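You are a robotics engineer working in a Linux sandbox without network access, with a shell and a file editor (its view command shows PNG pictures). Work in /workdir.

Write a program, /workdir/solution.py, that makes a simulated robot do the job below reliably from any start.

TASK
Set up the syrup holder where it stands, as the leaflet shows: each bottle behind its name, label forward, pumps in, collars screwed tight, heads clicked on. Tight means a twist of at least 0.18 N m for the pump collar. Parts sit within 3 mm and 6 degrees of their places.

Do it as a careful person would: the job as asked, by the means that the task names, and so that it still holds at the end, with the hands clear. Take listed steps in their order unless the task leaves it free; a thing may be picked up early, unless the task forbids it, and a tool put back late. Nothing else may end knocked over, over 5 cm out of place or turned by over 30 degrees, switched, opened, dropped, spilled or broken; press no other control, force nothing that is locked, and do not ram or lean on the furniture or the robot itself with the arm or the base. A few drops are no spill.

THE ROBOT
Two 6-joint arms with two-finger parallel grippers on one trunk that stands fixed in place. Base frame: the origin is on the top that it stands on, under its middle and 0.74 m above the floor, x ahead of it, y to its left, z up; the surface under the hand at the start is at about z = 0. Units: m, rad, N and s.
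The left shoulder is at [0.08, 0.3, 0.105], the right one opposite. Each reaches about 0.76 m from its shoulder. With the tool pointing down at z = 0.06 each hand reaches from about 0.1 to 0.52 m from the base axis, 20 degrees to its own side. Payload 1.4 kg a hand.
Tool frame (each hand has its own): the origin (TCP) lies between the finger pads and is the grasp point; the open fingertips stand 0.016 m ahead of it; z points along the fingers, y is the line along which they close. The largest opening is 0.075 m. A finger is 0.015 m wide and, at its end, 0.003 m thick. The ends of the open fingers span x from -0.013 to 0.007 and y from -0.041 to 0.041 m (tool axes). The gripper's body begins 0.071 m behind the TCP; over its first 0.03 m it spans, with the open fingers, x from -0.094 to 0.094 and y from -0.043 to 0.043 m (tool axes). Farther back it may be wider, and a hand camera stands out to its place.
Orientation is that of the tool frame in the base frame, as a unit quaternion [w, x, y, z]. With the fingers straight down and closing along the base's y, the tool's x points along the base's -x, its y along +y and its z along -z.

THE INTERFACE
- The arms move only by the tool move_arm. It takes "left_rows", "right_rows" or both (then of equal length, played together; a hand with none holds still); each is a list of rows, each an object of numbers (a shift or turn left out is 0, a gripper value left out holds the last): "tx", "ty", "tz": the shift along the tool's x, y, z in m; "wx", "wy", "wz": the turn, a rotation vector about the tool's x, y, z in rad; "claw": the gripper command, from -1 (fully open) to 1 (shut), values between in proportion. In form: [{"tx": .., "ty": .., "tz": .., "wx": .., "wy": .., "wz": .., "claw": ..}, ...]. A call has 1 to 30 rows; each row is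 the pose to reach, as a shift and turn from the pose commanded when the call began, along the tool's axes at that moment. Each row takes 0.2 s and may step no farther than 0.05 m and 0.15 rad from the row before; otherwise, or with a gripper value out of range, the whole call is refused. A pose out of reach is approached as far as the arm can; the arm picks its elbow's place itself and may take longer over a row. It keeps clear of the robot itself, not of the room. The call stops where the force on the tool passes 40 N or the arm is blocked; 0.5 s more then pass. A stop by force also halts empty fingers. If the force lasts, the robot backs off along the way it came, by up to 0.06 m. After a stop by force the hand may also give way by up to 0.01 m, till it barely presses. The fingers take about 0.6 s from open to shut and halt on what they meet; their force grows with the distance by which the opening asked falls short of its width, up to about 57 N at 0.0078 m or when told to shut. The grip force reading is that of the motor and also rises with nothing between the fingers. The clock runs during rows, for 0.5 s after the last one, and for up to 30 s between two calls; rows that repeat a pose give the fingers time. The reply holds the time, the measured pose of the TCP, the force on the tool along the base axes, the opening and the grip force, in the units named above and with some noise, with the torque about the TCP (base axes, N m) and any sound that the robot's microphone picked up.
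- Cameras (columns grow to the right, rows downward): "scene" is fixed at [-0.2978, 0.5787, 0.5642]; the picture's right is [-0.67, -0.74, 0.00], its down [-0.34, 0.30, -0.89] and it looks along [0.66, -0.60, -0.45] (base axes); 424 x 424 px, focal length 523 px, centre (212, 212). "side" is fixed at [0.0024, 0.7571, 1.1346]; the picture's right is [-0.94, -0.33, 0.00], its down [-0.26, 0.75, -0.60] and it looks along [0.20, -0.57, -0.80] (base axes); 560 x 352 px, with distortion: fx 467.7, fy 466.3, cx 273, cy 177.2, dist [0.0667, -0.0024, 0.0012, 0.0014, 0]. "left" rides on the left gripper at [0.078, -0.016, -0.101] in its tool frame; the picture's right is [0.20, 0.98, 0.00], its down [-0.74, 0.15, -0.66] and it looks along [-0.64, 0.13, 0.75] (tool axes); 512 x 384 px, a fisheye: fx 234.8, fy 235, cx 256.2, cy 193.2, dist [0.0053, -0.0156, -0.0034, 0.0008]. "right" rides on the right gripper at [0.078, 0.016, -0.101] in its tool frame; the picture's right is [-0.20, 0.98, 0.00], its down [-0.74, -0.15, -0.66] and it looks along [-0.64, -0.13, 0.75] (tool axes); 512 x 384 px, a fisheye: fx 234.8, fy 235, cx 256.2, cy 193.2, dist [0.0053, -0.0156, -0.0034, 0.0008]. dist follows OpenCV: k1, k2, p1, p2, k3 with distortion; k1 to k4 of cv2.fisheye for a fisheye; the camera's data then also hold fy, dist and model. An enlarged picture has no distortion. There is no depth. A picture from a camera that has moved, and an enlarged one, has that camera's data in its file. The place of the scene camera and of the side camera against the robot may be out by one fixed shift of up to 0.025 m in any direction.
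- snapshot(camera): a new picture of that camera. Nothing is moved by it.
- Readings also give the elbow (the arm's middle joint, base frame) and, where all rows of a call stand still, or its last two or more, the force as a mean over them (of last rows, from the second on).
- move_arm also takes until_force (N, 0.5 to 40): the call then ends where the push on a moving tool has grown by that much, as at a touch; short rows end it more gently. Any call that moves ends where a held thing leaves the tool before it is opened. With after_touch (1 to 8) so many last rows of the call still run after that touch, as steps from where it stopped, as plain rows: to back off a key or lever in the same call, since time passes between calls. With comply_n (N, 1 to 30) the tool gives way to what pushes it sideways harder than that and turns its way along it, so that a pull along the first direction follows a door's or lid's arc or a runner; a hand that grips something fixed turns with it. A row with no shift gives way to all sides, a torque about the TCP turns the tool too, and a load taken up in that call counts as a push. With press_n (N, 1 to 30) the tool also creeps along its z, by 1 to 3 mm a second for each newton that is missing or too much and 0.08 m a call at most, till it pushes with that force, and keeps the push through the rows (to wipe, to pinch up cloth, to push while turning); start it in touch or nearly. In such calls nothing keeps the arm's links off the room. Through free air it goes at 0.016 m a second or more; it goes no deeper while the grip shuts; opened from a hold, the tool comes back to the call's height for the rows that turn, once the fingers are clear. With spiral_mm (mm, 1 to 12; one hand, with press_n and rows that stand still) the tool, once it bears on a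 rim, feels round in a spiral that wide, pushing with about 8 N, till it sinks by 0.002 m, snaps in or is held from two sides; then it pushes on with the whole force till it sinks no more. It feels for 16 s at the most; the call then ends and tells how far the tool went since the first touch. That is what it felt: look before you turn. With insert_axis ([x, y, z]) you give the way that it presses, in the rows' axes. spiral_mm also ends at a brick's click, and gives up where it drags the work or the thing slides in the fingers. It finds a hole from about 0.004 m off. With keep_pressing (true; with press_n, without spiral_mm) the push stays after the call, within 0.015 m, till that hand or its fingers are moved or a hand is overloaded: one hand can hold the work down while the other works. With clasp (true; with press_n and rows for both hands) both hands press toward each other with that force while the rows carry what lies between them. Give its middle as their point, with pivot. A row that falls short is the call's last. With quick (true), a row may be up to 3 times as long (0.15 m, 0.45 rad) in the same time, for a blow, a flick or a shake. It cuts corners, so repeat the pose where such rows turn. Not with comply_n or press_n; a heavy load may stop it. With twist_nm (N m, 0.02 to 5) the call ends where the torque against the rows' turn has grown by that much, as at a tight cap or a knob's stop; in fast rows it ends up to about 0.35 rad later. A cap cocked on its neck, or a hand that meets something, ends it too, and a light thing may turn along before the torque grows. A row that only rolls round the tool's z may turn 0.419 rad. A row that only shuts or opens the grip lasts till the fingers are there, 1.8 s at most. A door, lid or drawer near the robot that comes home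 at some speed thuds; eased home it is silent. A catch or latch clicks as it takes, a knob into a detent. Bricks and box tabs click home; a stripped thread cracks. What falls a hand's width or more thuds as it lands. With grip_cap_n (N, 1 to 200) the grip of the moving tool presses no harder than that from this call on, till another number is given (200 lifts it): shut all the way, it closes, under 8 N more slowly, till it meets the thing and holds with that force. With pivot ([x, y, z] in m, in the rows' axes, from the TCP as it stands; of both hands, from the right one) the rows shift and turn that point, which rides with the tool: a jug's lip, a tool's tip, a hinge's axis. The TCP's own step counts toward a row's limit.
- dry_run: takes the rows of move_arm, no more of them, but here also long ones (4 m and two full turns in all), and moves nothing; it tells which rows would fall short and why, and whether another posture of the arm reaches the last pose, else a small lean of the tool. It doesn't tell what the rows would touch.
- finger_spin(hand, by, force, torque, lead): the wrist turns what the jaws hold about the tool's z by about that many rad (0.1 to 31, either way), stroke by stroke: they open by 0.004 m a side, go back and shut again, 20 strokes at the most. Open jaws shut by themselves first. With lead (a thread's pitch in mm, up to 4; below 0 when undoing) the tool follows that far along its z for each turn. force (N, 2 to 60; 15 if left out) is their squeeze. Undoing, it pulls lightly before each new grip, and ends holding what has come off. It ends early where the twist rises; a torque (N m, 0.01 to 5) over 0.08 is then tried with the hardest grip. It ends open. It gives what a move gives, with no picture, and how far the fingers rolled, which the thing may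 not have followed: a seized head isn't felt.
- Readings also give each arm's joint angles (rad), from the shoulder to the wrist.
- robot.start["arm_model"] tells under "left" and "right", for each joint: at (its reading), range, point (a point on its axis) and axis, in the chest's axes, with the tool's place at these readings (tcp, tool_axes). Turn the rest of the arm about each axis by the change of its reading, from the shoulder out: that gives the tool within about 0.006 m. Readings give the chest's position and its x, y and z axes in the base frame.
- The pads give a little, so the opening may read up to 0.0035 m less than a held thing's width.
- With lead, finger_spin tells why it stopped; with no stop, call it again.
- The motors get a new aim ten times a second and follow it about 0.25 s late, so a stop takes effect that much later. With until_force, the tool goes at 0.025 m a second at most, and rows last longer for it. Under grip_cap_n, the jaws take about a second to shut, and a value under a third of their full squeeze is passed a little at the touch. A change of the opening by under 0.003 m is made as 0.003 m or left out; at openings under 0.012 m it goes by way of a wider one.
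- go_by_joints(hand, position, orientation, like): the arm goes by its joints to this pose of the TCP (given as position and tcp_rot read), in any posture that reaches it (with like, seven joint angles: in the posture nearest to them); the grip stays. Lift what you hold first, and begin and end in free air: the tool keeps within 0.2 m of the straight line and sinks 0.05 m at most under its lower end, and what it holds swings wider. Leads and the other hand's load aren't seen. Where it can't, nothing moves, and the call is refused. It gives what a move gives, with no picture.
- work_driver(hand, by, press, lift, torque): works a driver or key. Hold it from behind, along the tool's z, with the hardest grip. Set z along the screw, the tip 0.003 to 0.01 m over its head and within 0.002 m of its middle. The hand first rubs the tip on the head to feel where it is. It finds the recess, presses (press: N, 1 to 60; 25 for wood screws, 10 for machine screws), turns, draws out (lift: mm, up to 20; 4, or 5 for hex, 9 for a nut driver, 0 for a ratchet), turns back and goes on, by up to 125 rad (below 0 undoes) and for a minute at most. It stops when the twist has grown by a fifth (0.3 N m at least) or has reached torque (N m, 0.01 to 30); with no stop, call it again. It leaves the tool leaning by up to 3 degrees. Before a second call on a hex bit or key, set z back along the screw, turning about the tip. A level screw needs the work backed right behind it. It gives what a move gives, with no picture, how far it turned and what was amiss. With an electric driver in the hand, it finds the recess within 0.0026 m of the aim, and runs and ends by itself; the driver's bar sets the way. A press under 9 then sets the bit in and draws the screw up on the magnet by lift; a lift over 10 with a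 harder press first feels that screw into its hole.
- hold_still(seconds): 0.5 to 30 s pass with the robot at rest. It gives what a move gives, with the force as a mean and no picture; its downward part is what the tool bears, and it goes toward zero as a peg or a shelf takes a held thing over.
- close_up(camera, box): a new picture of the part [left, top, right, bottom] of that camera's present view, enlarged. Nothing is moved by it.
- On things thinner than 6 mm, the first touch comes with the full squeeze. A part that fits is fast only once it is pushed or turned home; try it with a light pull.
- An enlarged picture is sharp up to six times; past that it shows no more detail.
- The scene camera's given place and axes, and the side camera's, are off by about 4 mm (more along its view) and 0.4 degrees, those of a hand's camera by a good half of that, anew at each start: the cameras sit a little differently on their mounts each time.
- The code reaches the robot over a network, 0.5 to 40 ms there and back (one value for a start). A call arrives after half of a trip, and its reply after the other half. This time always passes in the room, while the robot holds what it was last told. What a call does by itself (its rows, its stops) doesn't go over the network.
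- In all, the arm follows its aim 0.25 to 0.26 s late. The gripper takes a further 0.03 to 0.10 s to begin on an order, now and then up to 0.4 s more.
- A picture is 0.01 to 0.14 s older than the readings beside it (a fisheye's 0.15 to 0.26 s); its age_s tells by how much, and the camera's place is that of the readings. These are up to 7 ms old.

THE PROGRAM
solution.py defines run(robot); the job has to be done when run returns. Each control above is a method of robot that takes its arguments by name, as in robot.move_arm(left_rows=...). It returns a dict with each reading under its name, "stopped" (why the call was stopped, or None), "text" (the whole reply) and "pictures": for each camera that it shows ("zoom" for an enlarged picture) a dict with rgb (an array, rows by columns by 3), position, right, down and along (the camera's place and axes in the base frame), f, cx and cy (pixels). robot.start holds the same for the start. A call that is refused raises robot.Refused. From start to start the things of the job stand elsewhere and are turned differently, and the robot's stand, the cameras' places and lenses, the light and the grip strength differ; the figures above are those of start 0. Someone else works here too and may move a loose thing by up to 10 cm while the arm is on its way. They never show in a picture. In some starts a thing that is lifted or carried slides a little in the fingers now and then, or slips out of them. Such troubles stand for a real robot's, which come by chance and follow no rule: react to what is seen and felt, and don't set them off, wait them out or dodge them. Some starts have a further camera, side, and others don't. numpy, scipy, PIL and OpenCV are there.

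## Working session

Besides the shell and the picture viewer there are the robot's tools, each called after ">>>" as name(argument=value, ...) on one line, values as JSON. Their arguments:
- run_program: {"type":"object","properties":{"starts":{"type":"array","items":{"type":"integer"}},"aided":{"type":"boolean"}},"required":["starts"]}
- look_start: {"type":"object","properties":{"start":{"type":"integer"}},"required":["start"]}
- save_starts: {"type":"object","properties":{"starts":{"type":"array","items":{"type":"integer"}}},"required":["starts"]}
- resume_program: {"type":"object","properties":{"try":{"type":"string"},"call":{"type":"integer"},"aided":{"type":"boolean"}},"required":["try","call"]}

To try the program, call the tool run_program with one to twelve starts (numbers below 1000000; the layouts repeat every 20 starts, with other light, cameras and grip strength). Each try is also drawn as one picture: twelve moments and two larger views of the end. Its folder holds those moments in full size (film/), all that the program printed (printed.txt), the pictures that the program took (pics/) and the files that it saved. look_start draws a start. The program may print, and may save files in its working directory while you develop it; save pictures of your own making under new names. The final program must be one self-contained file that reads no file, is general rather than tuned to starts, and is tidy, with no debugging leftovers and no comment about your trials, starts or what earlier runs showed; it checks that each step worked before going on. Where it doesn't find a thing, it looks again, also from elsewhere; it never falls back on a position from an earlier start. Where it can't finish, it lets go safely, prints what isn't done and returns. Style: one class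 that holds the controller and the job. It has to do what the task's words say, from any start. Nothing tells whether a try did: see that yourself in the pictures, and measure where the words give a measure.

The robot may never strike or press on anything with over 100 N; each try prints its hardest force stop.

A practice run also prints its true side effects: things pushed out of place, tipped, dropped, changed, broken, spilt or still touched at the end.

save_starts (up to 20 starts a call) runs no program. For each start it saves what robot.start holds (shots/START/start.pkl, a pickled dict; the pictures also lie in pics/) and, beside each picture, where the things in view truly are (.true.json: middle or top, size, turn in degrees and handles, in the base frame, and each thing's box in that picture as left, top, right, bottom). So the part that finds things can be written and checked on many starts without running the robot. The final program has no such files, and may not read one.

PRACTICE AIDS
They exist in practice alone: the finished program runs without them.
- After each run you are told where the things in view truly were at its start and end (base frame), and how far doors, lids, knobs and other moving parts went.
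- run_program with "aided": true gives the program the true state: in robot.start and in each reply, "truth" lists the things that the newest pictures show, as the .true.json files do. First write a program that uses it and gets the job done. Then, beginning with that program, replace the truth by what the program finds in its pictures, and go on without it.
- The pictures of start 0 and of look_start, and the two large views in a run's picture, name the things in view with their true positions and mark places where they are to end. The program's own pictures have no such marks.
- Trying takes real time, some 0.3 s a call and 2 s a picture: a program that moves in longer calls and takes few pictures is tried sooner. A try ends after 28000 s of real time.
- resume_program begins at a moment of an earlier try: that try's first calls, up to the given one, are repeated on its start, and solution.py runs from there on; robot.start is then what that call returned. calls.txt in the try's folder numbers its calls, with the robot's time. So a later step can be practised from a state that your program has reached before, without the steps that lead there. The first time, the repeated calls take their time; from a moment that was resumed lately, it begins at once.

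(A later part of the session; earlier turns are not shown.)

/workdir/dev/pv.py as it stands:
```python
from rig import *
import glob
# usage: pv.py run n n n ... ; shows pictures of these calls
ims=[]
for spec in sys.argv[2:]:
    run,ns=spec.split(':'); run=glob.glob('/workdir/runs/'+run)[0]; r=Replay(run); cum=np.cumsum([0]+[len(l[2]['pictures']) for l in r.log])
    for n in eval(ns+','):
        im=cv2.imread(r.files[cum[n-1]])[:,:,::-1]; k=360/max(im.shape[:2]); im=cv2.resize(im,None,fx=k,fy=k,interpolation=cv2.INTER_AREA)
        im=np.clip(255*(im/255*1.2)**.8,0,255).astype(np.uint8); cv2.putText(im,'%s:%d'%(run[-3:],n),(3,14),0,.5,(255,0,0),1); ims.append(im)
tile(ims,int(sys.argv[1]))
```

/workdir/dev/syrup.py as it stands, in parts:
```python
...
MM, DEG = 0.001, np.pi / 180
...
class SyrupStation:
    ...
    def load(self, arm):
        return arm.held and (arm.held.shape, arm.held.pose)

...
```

>>> run_program(starts=[120,122,123,124,125,128,129,133,134,139], aided=true)

```text
start 120: the program ran to its end; ended at 1314 s after 828 calls; force stops 0; side effects: none; picture: runs/029_start120/film.png
truly, at the start (base frame, m): vanilla syrup bottle middle [0.417, 0.21, 0.073], turned 83.0 degrees; syrup pump middle [0.425, 0.038, 0.094], turned -90.0 degrees; caramel syrup bottle middle [0.405, 0.098, 0.073], turned 169.0 degrees; syrup pump middle [0.425, -0.027, 0.094], turned -90.0 degrees; mint syrup bottle middle [0.42, 0.29, 0.073], turned -90.0 degrees; syrup pump middle [0.425, -0.092, 0.094], turned -90.0 degrees; pump collar middle [0.223, 0.285, 0.017], turned 90.0 degrees; pump head middle [0.211, -0.079, 0.019], turned -134.0 degrees; pump collar middle [0.291, 0.285, 0.017], turned 90.0 degrees; pump head middle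 [0.282, -0.086, 0.019], turned 0.0 degrees; pump collar middle [0.353, 0.285, 0.017], turned 90.0 degrees; pump head middle [0.344, -0.086, 0.019], turned 0.0 degrees; syrup leaflet middle [0.586, -0.38, 0.133], turned -94.0 degrees; small drying board middle [0.335, 0.1, 0.067], turned -90.0 degrees; syrup holder middle [0.265, 0.1, 0.025], turned -90.0 degrees; teal t-shirt middle [0.306, -0.637, 0.037], its own corners (two of the hem, then the upper outer ends) [[0.29, -0.655, 0.005], [0.299, -0.604, 0.006], [0.27, -0.549, 0.005], [0.356, -0.682, 0.005]], the middle of its top edge [0.303, -0.609, 0.068], 18% lying open
truly, at the end (base frame, m): vanilla syrup bottle middle [0.266, 0.175, 0.081], turned -92.0 degrees; syrup pump middle [0.266, 0.174, 0.106], turned -53.0 degrees; caramel syrup bottle middle [0.265, 0.1, 0.081], turned -93.0 degrees; syrup pump middle [0.266, 0.1, 0.106], turned -106.0 degrees; mint syrup bottle middle [0.265, 0.024, 0.081], turned -92.0 degrees; syrup pump middle [0.265, 0.025, 0.106], turned -62.0 degrees; pump collar middle [0.266, 0.175, 0.143], turned 101.0 degrees; pump head middle [0.25, 0.175, 0.186], turned -92.0 degrees; pump collar middle [0.265, 0.024, 0.143], turned 111.0 degrees; pump head middle [0.25, 0.101, 0.186], turned -92.0 degrees; pump collar middle [0.265, 0.1, 0.143], turned 73.0 degrees; pump head middle [0.25, 0.025, 0.186], turned -92.0 degrees; syrup holder middle [0.265, 0.1, 0.025], turned -90.0 degrees; teal t-shirt middle [0.306, -0.637, 0.037], its own corners (two of the hem, then the upper outer ends) [[0.29, -0.655, 0.005], [0.299, -0.604, 0.006], [0.27, -0.549, 0.005], [0.356, -0.682, 0.005]], the middle of its top edge [0.303, -0.609, 0.068], 18% lying open; syrup leaflet middle [0.586,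 -0.38, 0.133], turned -94.0 degrees; laundry basket middle [0.195, -0.63, 0.03], turned -90.0 degrees
end calls 828 min 49 651:the right hand cannot reach so far. 693:no head can be taken to its place. 733:no head can be taken to its place. 773:no head can be taken to its place. GAVE UP put_head 773:Not done at the holder's right place: head clicked on.

start 122: the program ran to its end; ended at 1137 s after 640 calls; force stops 0; side effects: none; picture: runs/029_start122/film.png
truly, at the start (base frame, m): vanilla syrup bottle middle [0.42, 0.102, 0.073], turned -90.0 degrees; syrup pump middle [0.425, -0.062, 0.094], turned -90.0 degrees; caramel syrup bottle middle [0.42, 0.014, 0.073], turned -90.0 degrees; syrup pump middle [0.425, -0.127, 0.094], turned -90.0 degrees; mint syrup bottle middle [0.42, 0.19, 0.073], turned -90.0 degrees; syrup pump middle [0.425, -0.192, 0.094], turned -90.0 degrees; pump collar middle [0.223, 0.185, 0.017], turned 90.0 degrees; pump head middle [0.202, -0.175, 0.019], turned 0.0 degrees; pump collar middle [0.291, 0.185, 0.017], turned 90.0 degrees; pump head middle [0.273, -0.16, 0.019], turned 115.0 degrees; pump collar middle [0.353, 0.185, 0.017], turned 90.0 degrees; pump head middle [0.344, -0.186, 0.019], turned 0.0 degrees; syrup leaflet middle [0.601, -0.436, 0.133], turned -91.0 degrees; small drying board middle [0.335, 0.0, 0.067], turned -90.0 degrees; syrup holder middle [0.265, 0.0, 0.025], turned -90.0 degrees; yellow bar cloth middle [0.321, 0.699, 0.023], its own corners [[0.331, 0.802, 0.012], [0.331, 0.694, 0.005], [0.335, 0.575, 0.038], [0.234, 0.734, 0.005]], 33% lying open
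truly, at the end (base frame, m): vanilla syrup bottle middle [0.265, 0.075, 0.081], turned -93.0 degrees; syrup pump middle [0.265, -0.075, 0.106], turned -91.0 degrees; caramel syrup bottle middle [0.265, 0.0, 0.081], turned -92.0 degrees; syrup pump middle [0.266, 0.075, 0.106], turned -42.0 degrees; mint syrup bottle middle [0.265, -0.075, 0.081], turned -92.0 degrees; syrup pump middle [0.266, -0.001, 0.106], turned -70.0 degrees; pump collar middle [0.265, -0.075, 0.143], turned 1.0 degrees; pump head middle [0.25, 0.075, 0.186], turned -92.0 degrees; pump collar middle [0.265, 0.0, 0.143], turned 107.0 degrees; pump head middle [0.249, -0.074, 0.186], turned -92.0 degrees; pump collar middle [0.265, 0.075, 0.143], turned 77.0 degrees; pump head middle [0.25, -0.001, 0.186], turned -90.0 degrees; syrup holder middle [0.265, 0.0, 0.025], turned -90.0 degrees; small drying board middle [0.335, 0.0, 0.067], turned -90.0 degrees; syrup leaflet middle [0.601, -0.436, 0.133], turned -91.0 degrees; yellow bar cloth middle [0.321, 0.699, 0.023], its own corners [[0.331, 0.802, 0.012], [0.331, 0.694, 0.005], [0.335, 0.575, 0.038], [0.234, 0.734, 0.005]], 33% lying open
end calls 640 min 45

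start 123: the program ran to its end; ended at 1239 s after 809 calls; force stops 0; side effects: none; picture: runs/029_start123/film.png
truly, at the start (base frame, m): vanilla syrup bottle middle [0.42, 0.102, 0.073], turned -90.0 degrees; syrup pump middle [0.425, -0.062, 0.094], turned -90.0 degrees; caramel syrup bottle middle [0.437, 0.007, 0.073], turned -69.0 degrees; syrup pump middle [0.425, -0.127, 0.094], turned -90.0 degrees; mint syrup bottle middle [0.438, 0.21, 0.073], turned -99.0 degrees; syrup pump middle [0.425, -0.192, 0.094], turned -90.0 degrees; pump collar middle [0.223, 0.185, 0.017], turned 90.0 degrees; pump head middle [0.22, -0.186, 0.019], turned 0.0 degrees; pump collar middle [0.291, 0.185, 0.017], turned 90.0 degrees; pump head middle [0.282, -0.186, 0.019], turned 0.0 degrees; pump collar middle [0.353, 0.185, 0.017], turned 90.0 degrees; pump head middle [0.344, -0.186, 0.019], turned 0.0 degrees; syrup leaflet middle [0.566, -0.487, 0.133], turned -95.0 degrees; small drying board middle [0.335, 0.0, 0.067], turned -90.0 degrees; syrup holder middle [0.265, 0.0, 0.025], turned -90.0 degrees; yellow bar cloth middle [0.321, 0.699, 0.023], its own corners [[0.331, 0.802, 0.012], [0.331, 0.694, 0.005], [0.335, 0.575, 0.038], [0.234, 0.734, 0.005]], 33% lying open
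truly, at the end (base frame, m): vanilla syrup bottle middle [0.266, 0.076, 0.081], turned -92.0 degrees; syrup pump middle [0.265, 0.076, 0.106], turned -72.0 degrees; caramel syrup bottle middle [0.265, 0.0, 0.081], turned -92.0 degrees; syrup pump middle [0.265, -0.075, 0.106], turned -63.0 degrees; mint syrup bottle middle [0.265, -0.075, 0.081], turned -93.0 degrees; syrup pump middle [0.265, 0.0, 0.106], turned -94.0 degrees; pump collar middle [0.265, -0.075, 0.143], turned 141.0 degrees; pump head middle [0.25, 0.076, 0.186], turned -91.0 degrees; pump collar middle [0.265, 0.0, 0.143], turned 98.0 degrees; pump head middle [0.25, 0.001, 0.186], turned -91.0 degrees; pump collar middle [0.266, 0.076, 0.143], turned 74.0 degrees; pump head middle [0.25, -0.074, 0.186], turned -93.0 degrees; syrup leaflet middle [0.566, -0.487, 0.133], turned -95.0 degrees; syrup holder middle [0.265, 0.0, 0.025], turned -90.0 degrees; yellow bar cloth middle [0.321, 0.699, 0.023], its own corners [[0.331, 0.802, 0.012], [0.331, 0.694, 0.005], [0.335, 0.575, 0.038], [0.234, 0.734, 0.005]], 33% lying open; teal t-shirt middle [0.306, -0.737, 0.037], its own corners (two of the hem, then the upper outer ends) [[0.29, -0.755, 0.005], [0.299, -0.704, 0.006], [0.27, -0.649, 0.005], [0.356, -0.782, 0.005]], the middle of its top edge [0.303, -0.709, 0.068], 18% lying open
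end calls 809 min 49 633:the right hand cannot reach so far. 674:no head can be taken to its place. 714:no head can be taken to its place. 754:no head can be taken to its place. GAVE UP put_head 754:Not done at the holder's right place: head clicked on.

start 124: the program ran to its end; ended at 1077 s after 656 calls; force stops 0; side effects: none; picture: runs/029_start124/film.png
truly, at the start (base frame, m): vanilla syrup bottle middle [0.42, 0.102, 0.073], turned -90.0 degrees; syrup pump middle [0.425, -0.062, 0.094], turned -90.0 degrees; caramel syrup bottle middle [0.407, 0.001, 0.073], turned -123.0 degrees; syrup pump middle [0.425, -0.127, 0.094], turned -90.0 degrees; mint syrup bottle middle [0.431, 0.18, 0.073], turned 64.0 degrees; syrup pump middle [0.425, -0.192, 0.094], turned -90.0 degrees; pump collar middle [0.223, 0.185, 0.017], turned 90.0 degrees; pump head middle [0.22, -0.186, 0.019], turned 0.0 degrees; pump collar middle [0.291, 0.185, 0.017], turned 90.0 degrees; pump head middle [0.282, -0.186, 0.019], turned 0.0 degrees; pump collar middle [0.353, 0.185, 0.017], turned 90.0 degrees; pump head middle [0.34, -0.185, 0.019], turned -92.0 degrees; syrup leaflet middle [0.586, -0.487, 0.133], turned -94.0 degrees; small drying board middle [0.335, 0.0, 0.067], turned -90.0 degrees; syrup holder middle [0.265, 0.0, 0.025], turned -90.0 degrees; yellow bar cloth middle [0.321, 0.699, 0.023], its own corners [[0.331, 0.802, 0.012], [0.331, 0.694, 0.005], [0.335, 0.575, 0.038], [0.234, 0.734, 0.005]], 33% lying open
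truly, at the end (base frame, m): vanilla syrup bottle middle [0.265, 0.075, 0.081], turned -93.0 degrees; syrup pump middle [0.266, -0.074, 0.106], turned -103.0 degrees; caramel syrup bottle middle [0.265, 0.0, 0.081], turned -92.0 degrees; syrup pump middle [0.266, -0.001, 0.106], turned -55.0 degrees; mint syrup bottle middle [0.265, -0.075, 0.081], turned -92.0 degrees; syrup pump middle [0.266, 0.074, 0.106], turned -32.0 degrees; pump collar middle [0.265, -0.075, 0.143], turned 143.0 degrees; pump head middle [0.25, 0.075, 0.186], turned -92.0 degrees; pump collar middle [0.265, 0.0, 0.143], turned 111.0 degrees; pump head middle [0.25, -0.001, 0.186], turned -91.0 degrees; pump collar middle [0.265, 0.075, 0.143], turned 80.0 degrees; pump head middle [0.25, -0.074, 0.185], turned -92.0 degrees; syrup leaflet middle [0.586, -0.487, 0.133], turned -94.0 degrees; syrup holder middle [0.265, 0.0, 0.025], turned -90.0 degrees; teal t-shirt middle [0.306, -0.737, 0.037], its own corners (two of the hem, then the upper outer ends) [[0.29, -0.755, 0.005], [0.299, -0.704, 0.006], [0.27, -0.649, 0.005], [0.356, -0.782, 0.005]], the middle of its top edge [0.303, -0.709, 0.068], 18% lying open; yellow bar cloth middle [0.321, 0.699, 0.023], its own corners [[0.331, 0.802, 0.012], [0.331, 0.694, 0.005], [0.335, 0.575, 0.038], [0.234, 0.734, 0.005]], 33% lying open
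end calls 656 min 43 651:Not confirmed by the last look: the head at the caramel's place.

start 125: the program ran to its end; ended at 1945 s after 1296 calls; force stops 1, the hardest at 40 N; side effects: none; picture: runs/029_start125/film.png
truly, at the start (base frame, m): vanilla syrup bottle middle [0.4, 0.106, 0.073], turned -177.0 degrees; syrup pump middle [0.425, -0.062, 0.094], turned -90.0 degrees; caramel syrup bottle middle [0.42, 0.014, 0.073], turned -90.0 degrees; syrup pump middle [0.425, -0.127, 0.094], turned -90.0 degrees; mint syrup bottle middle [0.42, 0.19, 0.073], turned -90.0 degrees; syrup pump middle [0.425, -0.192, 0.094], turned -90.0 degrees; pump collar middle [0.223, 0.185, 0.017], turned 90.0 degrees; pump head middle [0.194, -0.161, 0.019], turned -82.0 degrees; pump collar middle [0.291, 0.185, 0.017], turned 90.0 degrees; pump head middle [0.282, -0.186, 0.019], turned 0.0 degrees; pump collar middle [0.353, 0.185, 0.017], turned 90.0 degrees; pump head middle [0.361, -0.166, 0.019], turned 18.0 degrees; syrup leaflet middle [0.546, -0.459, 0.133], turned -90.0 degrees; small drying board middle [0.335, 0.0, 0.067], turned -90.0 degrees; syrup holder middle [0.265, 0.0, 0.025], turned -90.0 degrees; yellow bar cloth middle [0.321, 0.699, 0.023], its own corners [[0.331, 0.802, 0.012], [0.331, 0.694, 0.005], [0.335, 0.575, 0.038], [0.234, 0.734, 0.005]], 33% lying open
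truly, at the end (base frame, m): vanilla syrup bottle middle [0.266, 0.075, 0.081], turned -92.0 degrees; syrup pump middle [0.266, -0.074, 0.106], turned -70.0 degrees; caramel syrup bottle middle [0.265, 0.001, 0.081], turned -90.0 degrees; syrup pump middle [0.265, 0.002, 0.106], turned -51.0 degrees; mint syrup bottle middle [0.266, -0.074, 0.081], turned -91.0 degrees; syrup pump middle [0.265, 0.075, 0.106], turned -32.0 degrees; pump collar middle [0.266, -0.074, 0.143], turned 136.0 degrees; pump head middle [0.25, 0.003, 0.186], turned -96.0 degrees; pump collar middle [0.265, 0.001, 0.143], turned 90.0 degrees; pump head middle [0.25, 0.075, 0.186], turned -90.0 degrees; pump collar middle [0.266, 0.075, 0.143], turned 69.0 degrees; pump head middle [0.25, -0.074, 0.185], turned -89.0 degrees; syrup leaflet middle [0.546, -0.459, 0.133], turned -90.0 degrees; yellow bar cloth middle [0.321, 0.699, 0.023], its own corners [[0.331, 0.802, 0.012], [0.331, 0.694, 0.005], [0.335, 0.575, 0.038], [0.234, 0.734, 0.005]], 33% lying open; teal t-shirt middle [0.306, -0.737, 0.037], its own corners (two of the hem, then the upper outer ends) [[0.29, -0.755, 0.005], [0.299, -0.704, 0.006], [0.27, -0.649, 0.005], [0.356, -0.782, 0.005]], the middle of its top edge [0.303, -0.709, 0.068], 18% lying open; laundry basket middle [0.195, -0.73, 0.03], turned -90.0 degrees
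end calls 1296 min 71 468:the fingers do not get round the collar. 627:the right hand cannot reach so far. 850:the head does not click onto the pump of the caramel. 924:the fingers do not get round the head. 1117:the head does not click onto the pump of the caramel. GAVE UP put_head 1178:the head does not go into its place. 1282:Not done at the holder's middle place: head clicked on.

start 128: the program ran to its end; ended at 1334 s after 844 calls; force stops 0; side effects: none; picture: runs/029_start128/film.png
truly, at the start (base frame, m): vanilla syrup bottle middle [0.427, 0.111, 0.073], turned -139.0 degrees; syrup pump middle [0.425, -0.062, 0.094], turned -90.0 degrees; caramel syrup bottle middle [0.406, 0.016, 0.073], turned 110.0 degrees; syrup pump middle [0.425, -0.127, 0.094], turned -90.0 degrees; mint syrup bottle middle [0.42, 0.19, 0.073], turned -90.0 degrees; syrup pump middle [0.425, -0.192, 0.094], turned -90.0 degrees; pump collar middle [0.21, 0.18, 0.017], turned -26.0 degrees; pump head middle [0.22, -0.186, 0.019], turned 0.0 degrees; pump collar middle [0.291, 0.185, 0.017], turned 90.0 degrees; pump head middle [0.275, -0.173, 0.019], turned -174.0 degrees; pump collar middle [0.353, 0.185, 0.017], turned 90.0 degrees; pump head middle [0.344, -0.186, 0.019], turned 0.0 degrees; syrup leaflet middle [0.589, -0.463, 0.133], turned -94.0 degrees; small drying board middle [0.335, 0.0, 0.067], turned -90.0 degrees; syrup holder middle [0.265, 0.0, 0.025], turned -90.0 degrees; yellow bar cloth middle [0.321, 0.699, 0.023], its own corners [[0.331, 0.802, 0.012], [0.331, 0.694, 0.005], [0.335, 0.575, 0.038], [0.234, 0.734, 0.005]], 33% lying open
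truly, at the end (base frame, m): vanilla syrup bottle middle [0.266, 0.075, 0.081], turned -92.0 degrees; syrup pump middle [0.266, 0.0, 0.106], turned -92.0 degrees; caramel syrup bottle middle [0.265, 0.0, 0.081], turned -93.0 degrees; syrup pump middle [0.266, 0.074, 0.106], turned -80.0 degrees; mint syrup bottle middle [0.265, -0.074, 0.081], turned -91.0 degrees; syrup pump middle [0.264, -0.074, 0.106], turned -90.0 degrees; pump collar middle [0.265, -0.074, 0.143], turned 29.0 degrees; pump head middle [0.25, 0.075, 0.186], turned -91.0 degrees; pump collar middle [0.265, 0.0, 0.143], turned 108.0 degrees; pump head middle [0.25, 0.001, 0.186], turned -92.0 degrees; pump collar middle [0.266, 0.075, 0.143], turned 77.0 degrees; pump head middle [0.248, -0.074, 0.186], turned -92.0 degrees; syrup leaflet middle [0.589, -0.463, 0.133], turned -94.0 degrees; syrup holder middle [0.265, 0.0, 0.025], turned -90.0 degrees; teal t-shirt middle [0.306, -0.737, 0.037], its own corners (two of the hem, then the upper outer ends) [[0.29, -0.755, 0.005], [0.299, -0.704, 0.006], [0.27, -0.649, 0.005], [0.356, -0.782, 0.005]], the middle of its top edge [0.303, -0.709, 0.068], 18% lying open; laundry basket middle [0.195, -0.73, 0.03], turned -90.0 degrees
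end calls 844 min 51 54:the mint slipped out. 630:the fingers do not get round the collar. 839:Not confirmed by the last look: the head at the caramel's place.

start 129: the program ran to its end; ended at 1353 s after 772 calls; force stops 0; side effects: none; picture: runs/029_start129/film.png
truly, at the start (base frame, m): vanilla syrup bottle middle [0.37, 0.152, 0.073], turned -90.0 degrees; syrup pump middle [0.375, -0.012, 0.094], turned -90.0 degrees; caramel syrup bottle middle [0.37, 0.064, 0.073], turned -90.0 degrees; syrup pump middle [0.375, -0.077, 0.094], turned -90.0 degrees; mint syrup bottle middle [0.381, 0.245, 0.073], turned 115.0 degrees; syrup pump middle [0.375, -0.142, 0.094], turned -90.0 degrees; pump collar middle [0.173, 0.235, 0.017], turned 90.0 degrees; pump head middle [0.162, -0.109, 0.019], turned 175.0 degrees; pump collar middle [0.241, 0.235, 0.017], turned 90.0 degrees; pump head middle [0.232, -0.136, 0.019], turned 0.0 degrees; pump collar middle [0.303, 0.235, 0.017], turned 90.0 degrees; pump head middle [0.315, -0.118, 0.019], turned 178.0 degrees; syrup leaflet middle [0.519, -0.426, 0.133], turned -91.0 degrees; syrup holder middle [0.215, 0.05, 0.025], turned -90.0 degrees; small drying board middle [0.285, 0.05, 0.067], turned -90.0 degrees; long post middle [0.302, 0.437, -0.266], turned -90.0 degrees
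truly, at the end (base frame, m): vanilla syrup bottle middle [0.216, 0.124, 0.081], turned -90.0 degrees; syrup pump middle [0.215, -0.024, 0.106], turned -100.0 degrees; caramel syrup bottle middle [0.216, 0.05, 0.081], turned -92.0 degrees; syrup pump middle [0.216, 0.051, 0.106], turned -60.0 degrees; mint syrup bottle middle [0.215, -0.025, 0.081], turned -93.0 degrees; syrup pump middle [0.215, 0.124, 0.106], turned -37.0 degrees; pump collar middle [0.173, 0.235, 0.017], turned 90.0 degrees; pump head middle [0.162, -0.109, 0.019], turned 175.0 degrees; pump collar middle [0.215, -0.025, 0.143], turned 120.0 degrees; pump head middle [0.2, 0.051, 0.186], turned -91.0 degrees; pump collar middle [0.216, 0.05, 0.143], turned 100.0 degrees; pump head middle [0.2, -0.024, 0.186], turned -90.0 degrees; syrup leaflet middle [0.519, -0.426, 0.133], turned -91.0 degrees; syrup holder middle [0.215, 0.05, 0.025], turned -90.0 degrees; small drying board middle [0.285, 0.05, 0.067], turned -90.0 degrees; teal t-shirt middle [0.256, -0.687, 0.037], its own corners (two of the hem, then the upper outer ends) [[0.24, -0.705, 0.005], [0.249, -0.654, 0.006], [0.22, -0.599, 0.005], [0.306, -0.732, 0.005]], the middle of its top edge [0.253, -0.659, 0.068], 18% lying open
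end calls 772 min 55 479:no collar can be taken to its place. 519:no collar can be taken to its place. 559:no collar can be taken to its place. 599:no collar can be taken to its place. GAVE UP put_collar 759:Not done at the holder's left place: collar on, collar tight, head cli

start 133: the program ran to its end; ended at 1326 s after 843 calls; force stops 0; side effects: none; picture: runs/029_start133/film.png
truly, at the start (base frame, m): vanilla syrup bottle middle [0.42, 0.102, 0.073], turned -90.0 degrees; syrup pump middle [0.425, -0.062, 0.094], turned -90.0 degrees; caramel syrup bottle middle [0.42, 0.014, 0.073], turned -90.0 degrees; syrup pump middle [0.425, -0.127, 0.094], turned -90.0 degrees; mint syrup bottle middle [0.423, 0.208, 0.073], turned 8.0 degrees; syrup pump middle [0.425, -0.192, 0.094], turned -90.0 degrees; pump collar middle [0.208, 0.195, 0.017], turned 149.0 degrees; pump head middle [0.22, -0.186, 0.019], turned 0.0 degrees; pump collar middle [0.291, 0.185, 0.017], turned 90.0 degrees; pump head middle [0.282, -0.186, 0.019], turned 0.0 degrees; pump collar middle [0.353, 0.185, 0.017], turned 90.0 degrees; pump head middle [0.344, -0.186, 0.019], turned 0.0 degrees; syrup leaflet middle [0.575, -0.478, 0.133], turned -91.0 degrees; small drying board middle [0.335, 0.0, 0.067], turned -90.0 degrees; syrup holder middle [0.265, 0.0, 0.025], turned -90.0 degrees; yellow bar cloth middle [0.321, 0.699, 0.023], its own corners [[0.331, 0.802, 0.012], [0.331, 0.694, 0.005], [0.335, 0.575, 0.038], [0.234, 0.734, 0.005]], 33% lying open
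truly, at the end (base frame, m): vanilla syrup bottle middle [0.265, 0.075, 0.081], turned -92.0 degrees; syrup pump middle [0.264, 0.0, 0.106], turned -96.0 degrees; caramel syrup bottle middle [0.265, 0.0, 0.081], turned -92.0 degrees; syrup pump middle [0.265, -0.074, 0.106], turned -95.0 degrees; mint syrup bottle middle [0.265, -0.075, 0.081], turned -93.0 degrees; syrup pump middle [0.266, 0.074, 0.106], turned -76.0 degrees; pump collar middle [0.265, 0.0, 0.143], turned 66.0 degrees; pump head middle [0.25, 0.075, 0.186], turned -91.0 degrees; pump collar middle [0.265, -0.075, 0.143], turned 99.0 degrees; pump head middle [0.249, 0.0, 0.186], turned -91.0 degrees; pump collar middle [0.265, 0.075, 0.143], turned 76.0 degrees; pump head middle [0.25, -0.074, 0.186], turned -93.0 degrees; syrup leaflet middle [0.575, -0.478, 0.133], turned -91.0 degrees; syrup holder middle [0.265, 0.0, 0.025], turned -90.0 degrees; small drying board middle [0.335, 0.0, 0.067], turned -90.0 degrees; yellow bar cloth middle [0.321, 0.699, 0.023], its own corners [[0.331, 0.802, 0.012], [0.331, 0.694, 0.005], [0.335, 0.575, 0.038], [0.234, 0.734, 0.005]], 33% lying open
end calls 843 min 51 191:the pump does not go into its place.

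start 134: the program ran to its end; ended at 1888 s after 1125 calls; force stops 1, the hardest at 40 N; side effects: none; picture: runs/029_start134/film.png
truly, at the start (base frame, m): vanilla syrup bottle middle [0.42, 0.102, 0.073], turned -90.0 degrees; syrup pump middle [0.425, -0.062, 0.094], turned -90.0 degrees; caramel syrup bottle middle [0.402, -0.004, 0.073], turned 168.0 degrees; syrup pump middle [0.425, -0.127, 0.094], turned -90.0 degrees; mint syrup bottle middle [0.42, 0.19, 0.073], turned -90.0 degrees; syrup pump middle [0.425, -0.192, 0.094], turned -90.0 degrees; pump collar middle [0.205, 0.171, 0.017], turned -24.0 degrees; pump head middle [0.217, -0.171, 0.019], turned 87.0 degrees; pump collar middle [0.291, 0.185, 0.017], turned 90.0 degrees; pump head middle [0.282, -0.186, 0.019], turned 0.0 degrees; pump collar middle [0.353, 0.185, 0.017], turned 90.0 degrees; pump head middle [0.344, -0.186, 0.019], turned 0.0 degrees; syrup leaflet middle [0.561, -0.495, 0.133], turned -94.0 degrees; small drying board middle [0.335, 0.0, 0.067], turned -90.0 degrees; syrup holder middle [0.265, 0.0, 0.025], turned -90.0 degrees; yellow bar cloth middle [0.321, 0.699, 0.023], its own corners [[0.331, 0.802, 0.012], [0.331, 0.694, 0.005], [0.335, 0.575, 0.038], [0.234, 0.734, 0.005]], 33% lying open
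truly, at the end (base frame, m): vanilla syrup bottle middle [0.267, 0.073, 0.081], turned -92.0 degrees; syrup pump middle [0.267, -0.076, 0.106], turned -67.0 degrees; caramel syrup bottle middle [0.267, -0.001, 0.081], turned -89.0 degrees; syrup pump middle [0.268, -0.002, 0.106], turned -78.0 degrees; mint syrup bottle middle [0.267, -0.076, 0.081], turned -90.0 degrees; syrup pump middle [0.268, 0.074, 0.106], turned -102.0 degrees; pump collar middle [0.267, -0.076, 0.143], turned -113.0 degrees; pump head middle [0.251, -0.076, 0.186], turned -90.0 degrees; pump collar middle [0.267, -0.001, 0.143], turned 112.0 degrees; pump head middle [0.252, 0.073, 0.186], turned -90.0 degrees; pump collar middle [0.267, 0.073, 0.143], turned 78.0 degrees; pump head middle [0.256, -0.013, 0.186], turned -48.0 degrees; syrup leaflet middle [0.561, -0.495, 0.133], turned -94.0 degrees; syrup holder middle [0.267, -0.002, 0.025], turned -90.0 degrees; small drying board middle [0.336, -0.001, 0.067], turned -90.0 degrees; yellow bar cloth middle [0.321, 0.699, 0.023], its own corners [[0.331, 0.802, 0.012], [0.331, 0.694, 0.005], [0.335, 0.575, 0.038], [0.234, 0.734, 0.005]], 33% lying open
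end calls 1125 min 75 568:the right hand cannot reach so far. 746:the head does not click onto the pump of the caramel. 982:the head does not click onto the pump of the caramel. 985:the left hand was stopped: stopped in row 6 (left hand): the force on  GAVE UP put_head 1110:Not done at the holder's middle place: head clicked on.

start 139: the program ran to its end; ended at 1044 s after 622 calls; force stops 0; side effects: none; picture: runs/029_start139/film.png
truly, at the start (base frame, m): vanilla syrup bottle middle [0.42, 0.102, 0.073], turned -90.0 degrees; syrup pump middle [0.425, -0.062, 0.094], turned -90.0 degrees; caramel syrup bottle middle [0.42, 0.014, 0.073], turned -90.0 degrees; syrup pump middle [0.425, -0.127, 0.094], turned -90.0 degrees; mint syrup bottle middle [0.425, 0.171, 0.073], turned 5.0 degrees; syrup pump middle [0.425, -0.192, 0.094], turned -90.0 degrees; pump collar middle [0.223, 0.185, 0.017], turned 90.0 degrees; pump head middle [0.22, -0.186, 0.019], turned 0.0 degrees; pump collar middle [0.291, 0.185, 0.017], turned 90.0 degrees; pump head middle [0.282, -0.186, 0.019], turned 0.0 degrees; pump collar middle [0.353, 0.185, 0.017], turned 90.0 degrees; pump head middle [0.344, -0.186, 0.019], turned 0.0 degrees; syrup leaflet middle [0.556, -0.499, 0.133], turned -94.0 degrees; small drying board middle [0.335, 0.0, 0.067], turned -90.0 degrees; syrup holder middle [0.265, 0.0, 0.025], turned -90.0 degrees; yellow bar cloth middle [0.321, 0.699, 0.023], its own corners [[0.331, 0.802, 0.012], [0.331, 0.694, 0.005], [0.335, 0.575, 0.038], [0.234, 0.734, 0.005]], 33% lying open
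truly, at the end (base frame, m): vanilla syrup bottle middle [0.265, 0.075, 0.081], turned -92.0 degrees; syrup pump middle [0.265, -0.075, 0.106], turned -58.0 degrees; caramel syrup bottle middle [0.265, 0.0, 0.081], turned -92.0 degrees; syrup pump middle [0.265, 0.075, 0.106], turned -53.0 degrees; mint syrup bottle middle [0.266, -0.075, 0.081], turned -91.0 degrees; syrup pump middle [0.266, 0.0, 0.106], turned -42.0 degrees; pump collar middle [0.266, -0.075, 0.143], turned 143.0 degrees; pump head middle [0.25, 0.075, 0.186], turned -91.0 degrees; pump collar middle [0.265, 0.0, 0.143], turned 107.0 degrees; pump head middle [0.25, 0.0, 0.186], turned -91.0 degrees; pump collar middle [0.265, 0.075, 0.143], turned 79.0 degrees; pump head middle [0.25, -0.074, 0.186], turned -92.0 degrees; syrup leaflet middle [0.556, -0.499, 0.133], turned -94.0 degrees; syrup holder middle [0.265, 0.0, 0.025], turned -90.0 degrees; small drying board middle [0.335, 0.0, 0.067], turned -90.0 degrees; yellow bar cloth middle [0.321, 0.699, 0.023], its own corners [[0.331, 0.802, 0.012], [0.331, 0.694, 0.005], [0.335, 0.575, 0.038], [0.234, 0.734, 0.005]], 33% lying open
end calls 622 min 40
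```

```bash
cd /workdir/runs; cat > /workdir/dev/tr.sh <<'EOF'
#!/bin/bash
# tr.sh run first last [width]: trace lines between two call numbers
awk -v a=$2 -v b=$3 '{ if ($1=="move"||$1=="look"||$1=="press"||$1=="!") n=$2; if (n>=a && n<=b && $1!="dumped" && $1!="File" && $1!="truth" && $1!="Traceback" && $0!~/^    /) print }' /workdir/runs/$1/trace.txt | sed 's/\. /.0 /g; s/  */ /g' | cut -c1-${4:-140}
EOF
chmod +x /workdir/dev/tr.sh; T=/workdir/dev/tr.sh; for r in 120 123 125 134; do grep -B12 "^Trouble: the right hand cannot" 029_start$r/trace.txt | grep -v look | tail -2 | cut -c1-100;  grep -A12 "^Trouble: the right hand cannot" 029_start$r/trace.txt | grep File | sed 's/.*in //' | tr '\n' ' '; echo; done; $T 029_start128 43 58; grep -A3 "RECOVER call 54" 029_start128/trace.txt | grep truth | cut -c1-200
```

```text
  press 650 0 [1. 3. 3.]
Trouble: the right hand cannot reach so far.
attempt put_head release move 
  press 632 0 [-0.  1.  1.]
Trouble: the right hand cannot reach so far.
attempt put_head release move 
  press 626 0 [ 0. -2. -1.]
Trouble: the right hand cannot reach so far.
attempt put_head release move 
  press 567 0 [-1.  1.  2.]
Trouble: the right hand cannot reach so far.
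attempt put_head release move 
 move 43 l by [199.6 -19.6 -53.7] 7° off [-3.5 -2.5 -1.5] [ 0.0 0.5 -0.3] F [-7.0 -0.0 -5.] w 42.9
 move 44 r by [ 20.1 -16.0 -30.2] 30° off [-1.2 -1.7 -1.7] [-0.4 0.5 -0.1] F [1.0 1.0 1.] w 74.9
 look 45 l W ok min 173:0.80
 look 46 l Z ok min 173:0.76
 move 47 l by [ 14.4 -5.9 -18.7] 1° off [ 1.4 -0.8 0.0 ] [-0.3 -0.2 -0.3] F [ 3.0 -0.0 2.] w 42.9
 look 48 l Z ok min 172:0.84
 move 49 l by [ 4.5 -5.8 -12.6] 1° off [1.6 1.5 1.3] [-0.0 -0.2 -0.2] F [-0.0 1.0 2.] w 42.9
 look 50 l Z ok min 172:0.83
 move 51 l by [-1.3 -1.5 -1.2] 0° off [-0.7 -1.8 -0.9] [0.1 0.0 0.1] F [-1.0 1.0 -0.] w 42.9
 look 52 l Z ok min 172:0.84
 ! 54 move_arm stopped in row 6 (left hand): the held thing left the tool; the commanded pose is now the measured one ['stopped in row 6 (le
 move 54 l by [ 0.0 0.0 49.5] 0° off [ 0.4 0.6 -5.7] [-0.1 0.2 -0.1] F [ 0.0 0.0 -1.] w 0.0
Trouble: the mint slipped out.
RuntimeError: the mint slipped out
 RECOVER call 54
 move 55 l by [-237.6 38.0 44.8] 6° off [ 1.0 -2.6 1.7] [-0.5 -0.0 -0.3] F [2.0 1.0 2.] w 74.9
 look 56 l W ok 
 move 57 l by [146.0 66.2 -3.3] 2° off [-0.3 4.2 -2.9] [0.5 0.3 0.3] F [-2.0 -1.0 -2.] w 74.9
 look 58 l W ok 
  truth vani 427 111 73 y-139 t0; pump 425 -62 94 y-90 t0; cara 406 16 73 y110 t0; pump 425 -127 94 y-90 t0; mint 408 193 73 y-83 t0; pump 425 -192 94 y-90 t0; coll 210 180 17 y-26 t0; head 220 -186 1
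```

```bash
T=/workdir/dev/tr.sh; $T 029_start133 143 191 135 | grep -v "^ look" | head -50
```

```text
 off [-16.4 -13.9 131.5]
 move 145 r by [-7.5 -7.3 -4.3] 14° off [ 1.0 0.0 -1.9] [-0.4 0.5 0.0 ] F [-0.0 3.0 2.] w 14.6
 off [ -1.9 -0.2 125.8]
 move 148 r by [ 0.7 1.5 -20.8] 0° off [ 0.8 1.0 13.6] [ 2.4 -1.0 -0.0 ] F [1.0 3.0 7.] w 14.6
 off [ 0.7 1.9 119.7]
 press 151 0 [-1.0 1.0 1.]
 move 152 r by [ 0.0 0.0 20.] 0° off [-0.1 0.0 -0.1] [0.0 0.0 0.1] F [-1.0 -2.0 -2.] w 14.6
 move 153 r by [ 0.4 -0.2 -6.1] 3° off [0.3 0.3 0.5] [ 0.2 -0.2 -0.1] F [-0.0 -0.0 -1.] w 14.6
 move 156 r by [-1.9 0.8 -5.4] 1° off [ 0.5 0.5 -1.8] [-0.2 0.2 -0.2] F [1.0 2.0 2.] w 14.6
 off [ -1.0 -1.0 126.]
 move 159 r by [ -1.3 -0.7 -21.3] 2° off [ 0.5 -0.2 13.4] [ 1.8 -1.1 0.0 ] F [0.0 1.0 4.] w 14.6
 off [ -1.4 1.2 119.6]
 press 162 0 [-3.0 -6.0 -8.]
 move 163 r by [ 0.0 0.0 20.] 0° off [-0.2 1.3 -0.5] [0.3 0.0 0.1] F [0.0 1.0 1.] w 14.6
 move 164 r by [ 2.1 0.2 -7.7] 2° off [ 1.6 -1.1 -1.0 ] [-0.3 0.1 -0.4] F [-1.0 -4.0 -3.] w 14.6
 move 167 r by [-2.5 1.6 -3.9] 2° off [-1.2 1.3 0.3] [ 0.1 -0.2 0.0 ] F [0.0 2.0 2.] w 14.6
 off [ -2.3 16.3 127.5]
 move 170 r by [-5.3 -7.5 -0.4] 7° off [-0.7 1.1 0.5] [-0.1 0.2 0.3] F [-0.0 -1.0 -2.] w 14.6
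 off [ -6.8 -1.8 129.0 ]
 move 173 r by [ 1.2 -2.6 -2.5] 4° off [ 0.4 -0.6 -0.3] [ 0.1 -0.3 -0.0 ] F [-0.0 2.0 1.] w 14.6
 off [ 28.8 -14.0 131.5]
 move 176 r by [8.4 7.9 8.2] 17° off [-0.1 -1.8 0.7] [ 0.2 -0.6 -0.1] F [-1.0 -2.0 -5.] w 14.6
 off [-27.7 -1.4 135.1]
 move 179 r by [-7.6 -2.9 -9.4] 15° off [-1.4 0.3 -1.3] [0.3 0.3 0.1] F [2.0 1.0 1.] w 14.6
 off [ -2.9 3.2 126.0 ]
 move 182 r by [ 1.2 -1.9 -21.5] 2° off [0.0 0.8 1.0 ] [-0.3 0.2 0.1] F [-0.0 2.0 1.] w 14.6
 off [ 4.4 0.7 105.8]
 move 185 r by [ -3.7 -6.8 -60.6] 11° off [1.3 2.8 5.6] [ 1.3 -0.5 0.3] F [1.0 6.0 3.] w 14.6
 off [ 6.3 5.5 57.2]
 move 188 r by [15.7 16.5 7.6] 31° off [ 4.5 11.9 7.8] [ 3.7 -0.9 -0.2] F [-1.0 1.0 -2.] w 14.6
 off [18.3 9.9 61.0 ]
 press 191 0 [1.0 1.0 1.]
Trouble: the pump does not go into its place.
RuntimeError: the pump does not go into its place
 RECOVER call 191
```

```bash
cd /workdir/dev; export OMP_NUM_THREADS=1 OPENBLAS_NUM_THREADS=1; cat > tt.py <<'EOF'
from rig import *
import re
# tt.py run first last name : trace looks with the true pose of the highest thing of that name
run='/workdir/runs/'+sys.argv[1]; a,b=int(sys.argv[2]),int(sys.argv[3]); st,log=pickle.load(open(run+'/log.pkl','rb'))
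for l in open(run+'/trace.txt'):
    w=l.split()
    if w and w[0]=='look' and a<=int(w[1])<=b:
        T=[t for t in log[int(w[1])-1][2].get('truth',[]) if sys.argv[4]==t['name'] and 'centre' in t]
        t=max(T,key=lambda t:t['centre'][2]) if T else None
        print(l.strip()[5:120],'| true',t and (np.round(np.array(t['centre'])/MM).astype(int).tolist(),t['yaw'],t['tilt']))
EOF
python tt.py 029_start133 136 191 "syrup pump" | cut -c1-170; python pv.py 4 "029_start133:139,142,143,144,174,175,177,178"
```

```text
137 r W ok pum 137:0.84 held(268.3 74.0 276.5 | 0.3 0.5 38.5) | true ([265, 75, 235], -51.0, 1)
138 r Z ok pum 119:0.83 held(268.2 74.6 276.1 | 0.3 0.7 38.5) | true ([265, 75, 235], -51.0, 1)
140 r Z ok pum 119:0.84 held(267.6 73.4 274.8 | -0.1 0.2 39.2) | true ([264, 74, 235], -50.0, 0)
141 l Z ok pum 54:0.63 hea 23:0.13 held(266.6 76.6 272.6 | 1.6 -6.5 39.4) | true ([264, 74, 235], -50.0, 0)
143 r Z ok pum 125:0.70 held(274.5 74.5 274.9 | 4.9 10.4 32.4) | true ([268, 66, 237], -51.0, 6)
144 l Z ok pum 52:0.52 held(274.6 75.2 274.6 | 5.2 10.6 31.5) | true ([268, 66, 237], -51.0, 6)
146 r Z ok pum 123:0.69 held(268.6 73.5 271.3 | 0.6 0.0 38.8) | true ([264, 71, 232], -45.0, 8)
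147 l Z ok pum 55:0.53 held(266.8 72.9 271.5 | 0.3 -0.1 38.6) | true ([264, 71, 232], -45.0, 8)
149 r Z ok pum 124:0.65 van 31:0.23 held(268.2 76.6 264.9 | -1.0 -2.6 38.7) | true ([266, 76, 226], -45.0, 10)
150 l Z ok pum 56:0.48 van 79:0.29 held(267.7 76.5 265.4 | -1.4 -2.8 38.0) | true ([266, 76, 226], -45.0, 10)
154 r W ok pum 141:0.70 held(268.4 74.4 278.8 | -0.0 -0.1 37.7) | true ([266, 73, 239], -45.0, 8)
155 r Z ok pum 123:0.66 held(269.5 73.9 279.0 | 0.5 0.1 37.8) | true ([266, 73, 239], -45.0, 8)
157 r Z ok pum 123:0.67 held(268.9 75.1 271.8 | 0.8 0.7 38.3) | true ([266, 73, 233], -44.0, 8)
158 l Z ok pum 55:0.55 held(268.4 75.3 271.6 | 0.7 0.7 37.9) | true ([266, 73, 233], -44.0, 8)
160 r Z ok pum 123:0.72 van 24:0.12 held(267.0 74.8 264.5 | -0.2 -1.2 38.5) | true ([266, 75, 226], -43.0, 11)
161 l Z ok pum 57:0.58 held(267.9 76.3 265.4 | 1.0 -1.5 39.6) | true ([266, 75, 226], -43.0, 11)
165 r W ok pum 134:0.66 held(271.1 73.8 278.1 | 0.1 1.4 38.8) | true ([269, 72, 238], -43.0, 10)
166 r Z ok pum 117:0.66 held(271.9 73.5 277.3 | -0.2 1.3 38.8) | true ([269, 72, 238], -43.0, 10)
168 r Z ok pum 122:0.72 held(268.1 77.9 274.7 | -0.7 -0.8 40.5) | true ([265, 77, 235], -41.0, 11)
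169 l Z ok pum 53:0.51 held(270.4 84.0 272.1 | 7.2 -1.2 41.8) | true ([265, 77, 235], -41.0, 11)
171 r Z ok pum 134:0.25 held(266.5 76.5 273.0 | 1.3 2.9 39.1) | true ([266, 68, 236], -41.0, 16)
172 l Z ok pum 54:0.41 held(267.0 76.8 274.4 | 1.6 3.1 38.2) | true ([266, 68, 236], -41.0, 16)
174 r Z BAD pum 136:0.55 held(268.1 72.3 273.6 | -4.1 2.3 39.2) | true ([269, 69, 235], -39.0, 19)
175 l Z ok pum 32:0.66 held(265.8 70.7 271.7 | -15.7 -6.5 40.5) | true ([269, 69, 235], -39.0, 19)
177 r Z ok pum 123:0.70 held(268.9 75.4 275.7 | 1.3 -1.1 45.8) | true ([261, 69, 239], -37.0, 3)
178 l Z ok pum 64:0.56 held(270.1 76.9 277.1 | 10.8 9.4 44.1) | true ([261, 69, 239], -37.0, 3)
180 r Z ok pum 121:0.59 held(265.9 76.9 271.9 | 1.3 0.4 39.5) | true ([264, 76, 233], -41.0, 16)
181 l Z ok pum 56:0.50 held(266.3 77.5 271.5 | 1.4 0.4 39.7) | true ([264, 76, 233], -41.0, 16)
183 r Z ok pum 120:0.58 held(266.7 77.1 250.8 | 0.5 0.4 41.0) | true ([265, 76, 212], -40.0, 17)
184 l Z ok boa 20:0.40 hol 18:0.33 pum 72:0.49 held(270.8 79.9 251.3 | 6.5 9.3 37.8) | true ([265, 76, 212], -40.0, 17)
186 r Z ok pum 97:0.70 held(264.6 76.6 201.6 | -9.8 -14.5 44.8) | true ([266, 83, 163], -37.0, 30)
187 l Z ok pum 125:0.69 held(256.2 69.0 197.3 | -17.2 -23.4 47.1) | true ([266, 83, 163], -37.0, 30)
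189 r Z ok pum 97:0.85 van 90:0.31 held(272.1 91.9 206.3 | -1.1 -3.2 41.0) | true ([272, 92, 167], -45.0, 4)
190 l Z ok pum 111:0.71 held(272.6 92.4 206.7 | -1.2 -3.2 41.7) | true ([272, 92, 167], -45.0, 4)
```

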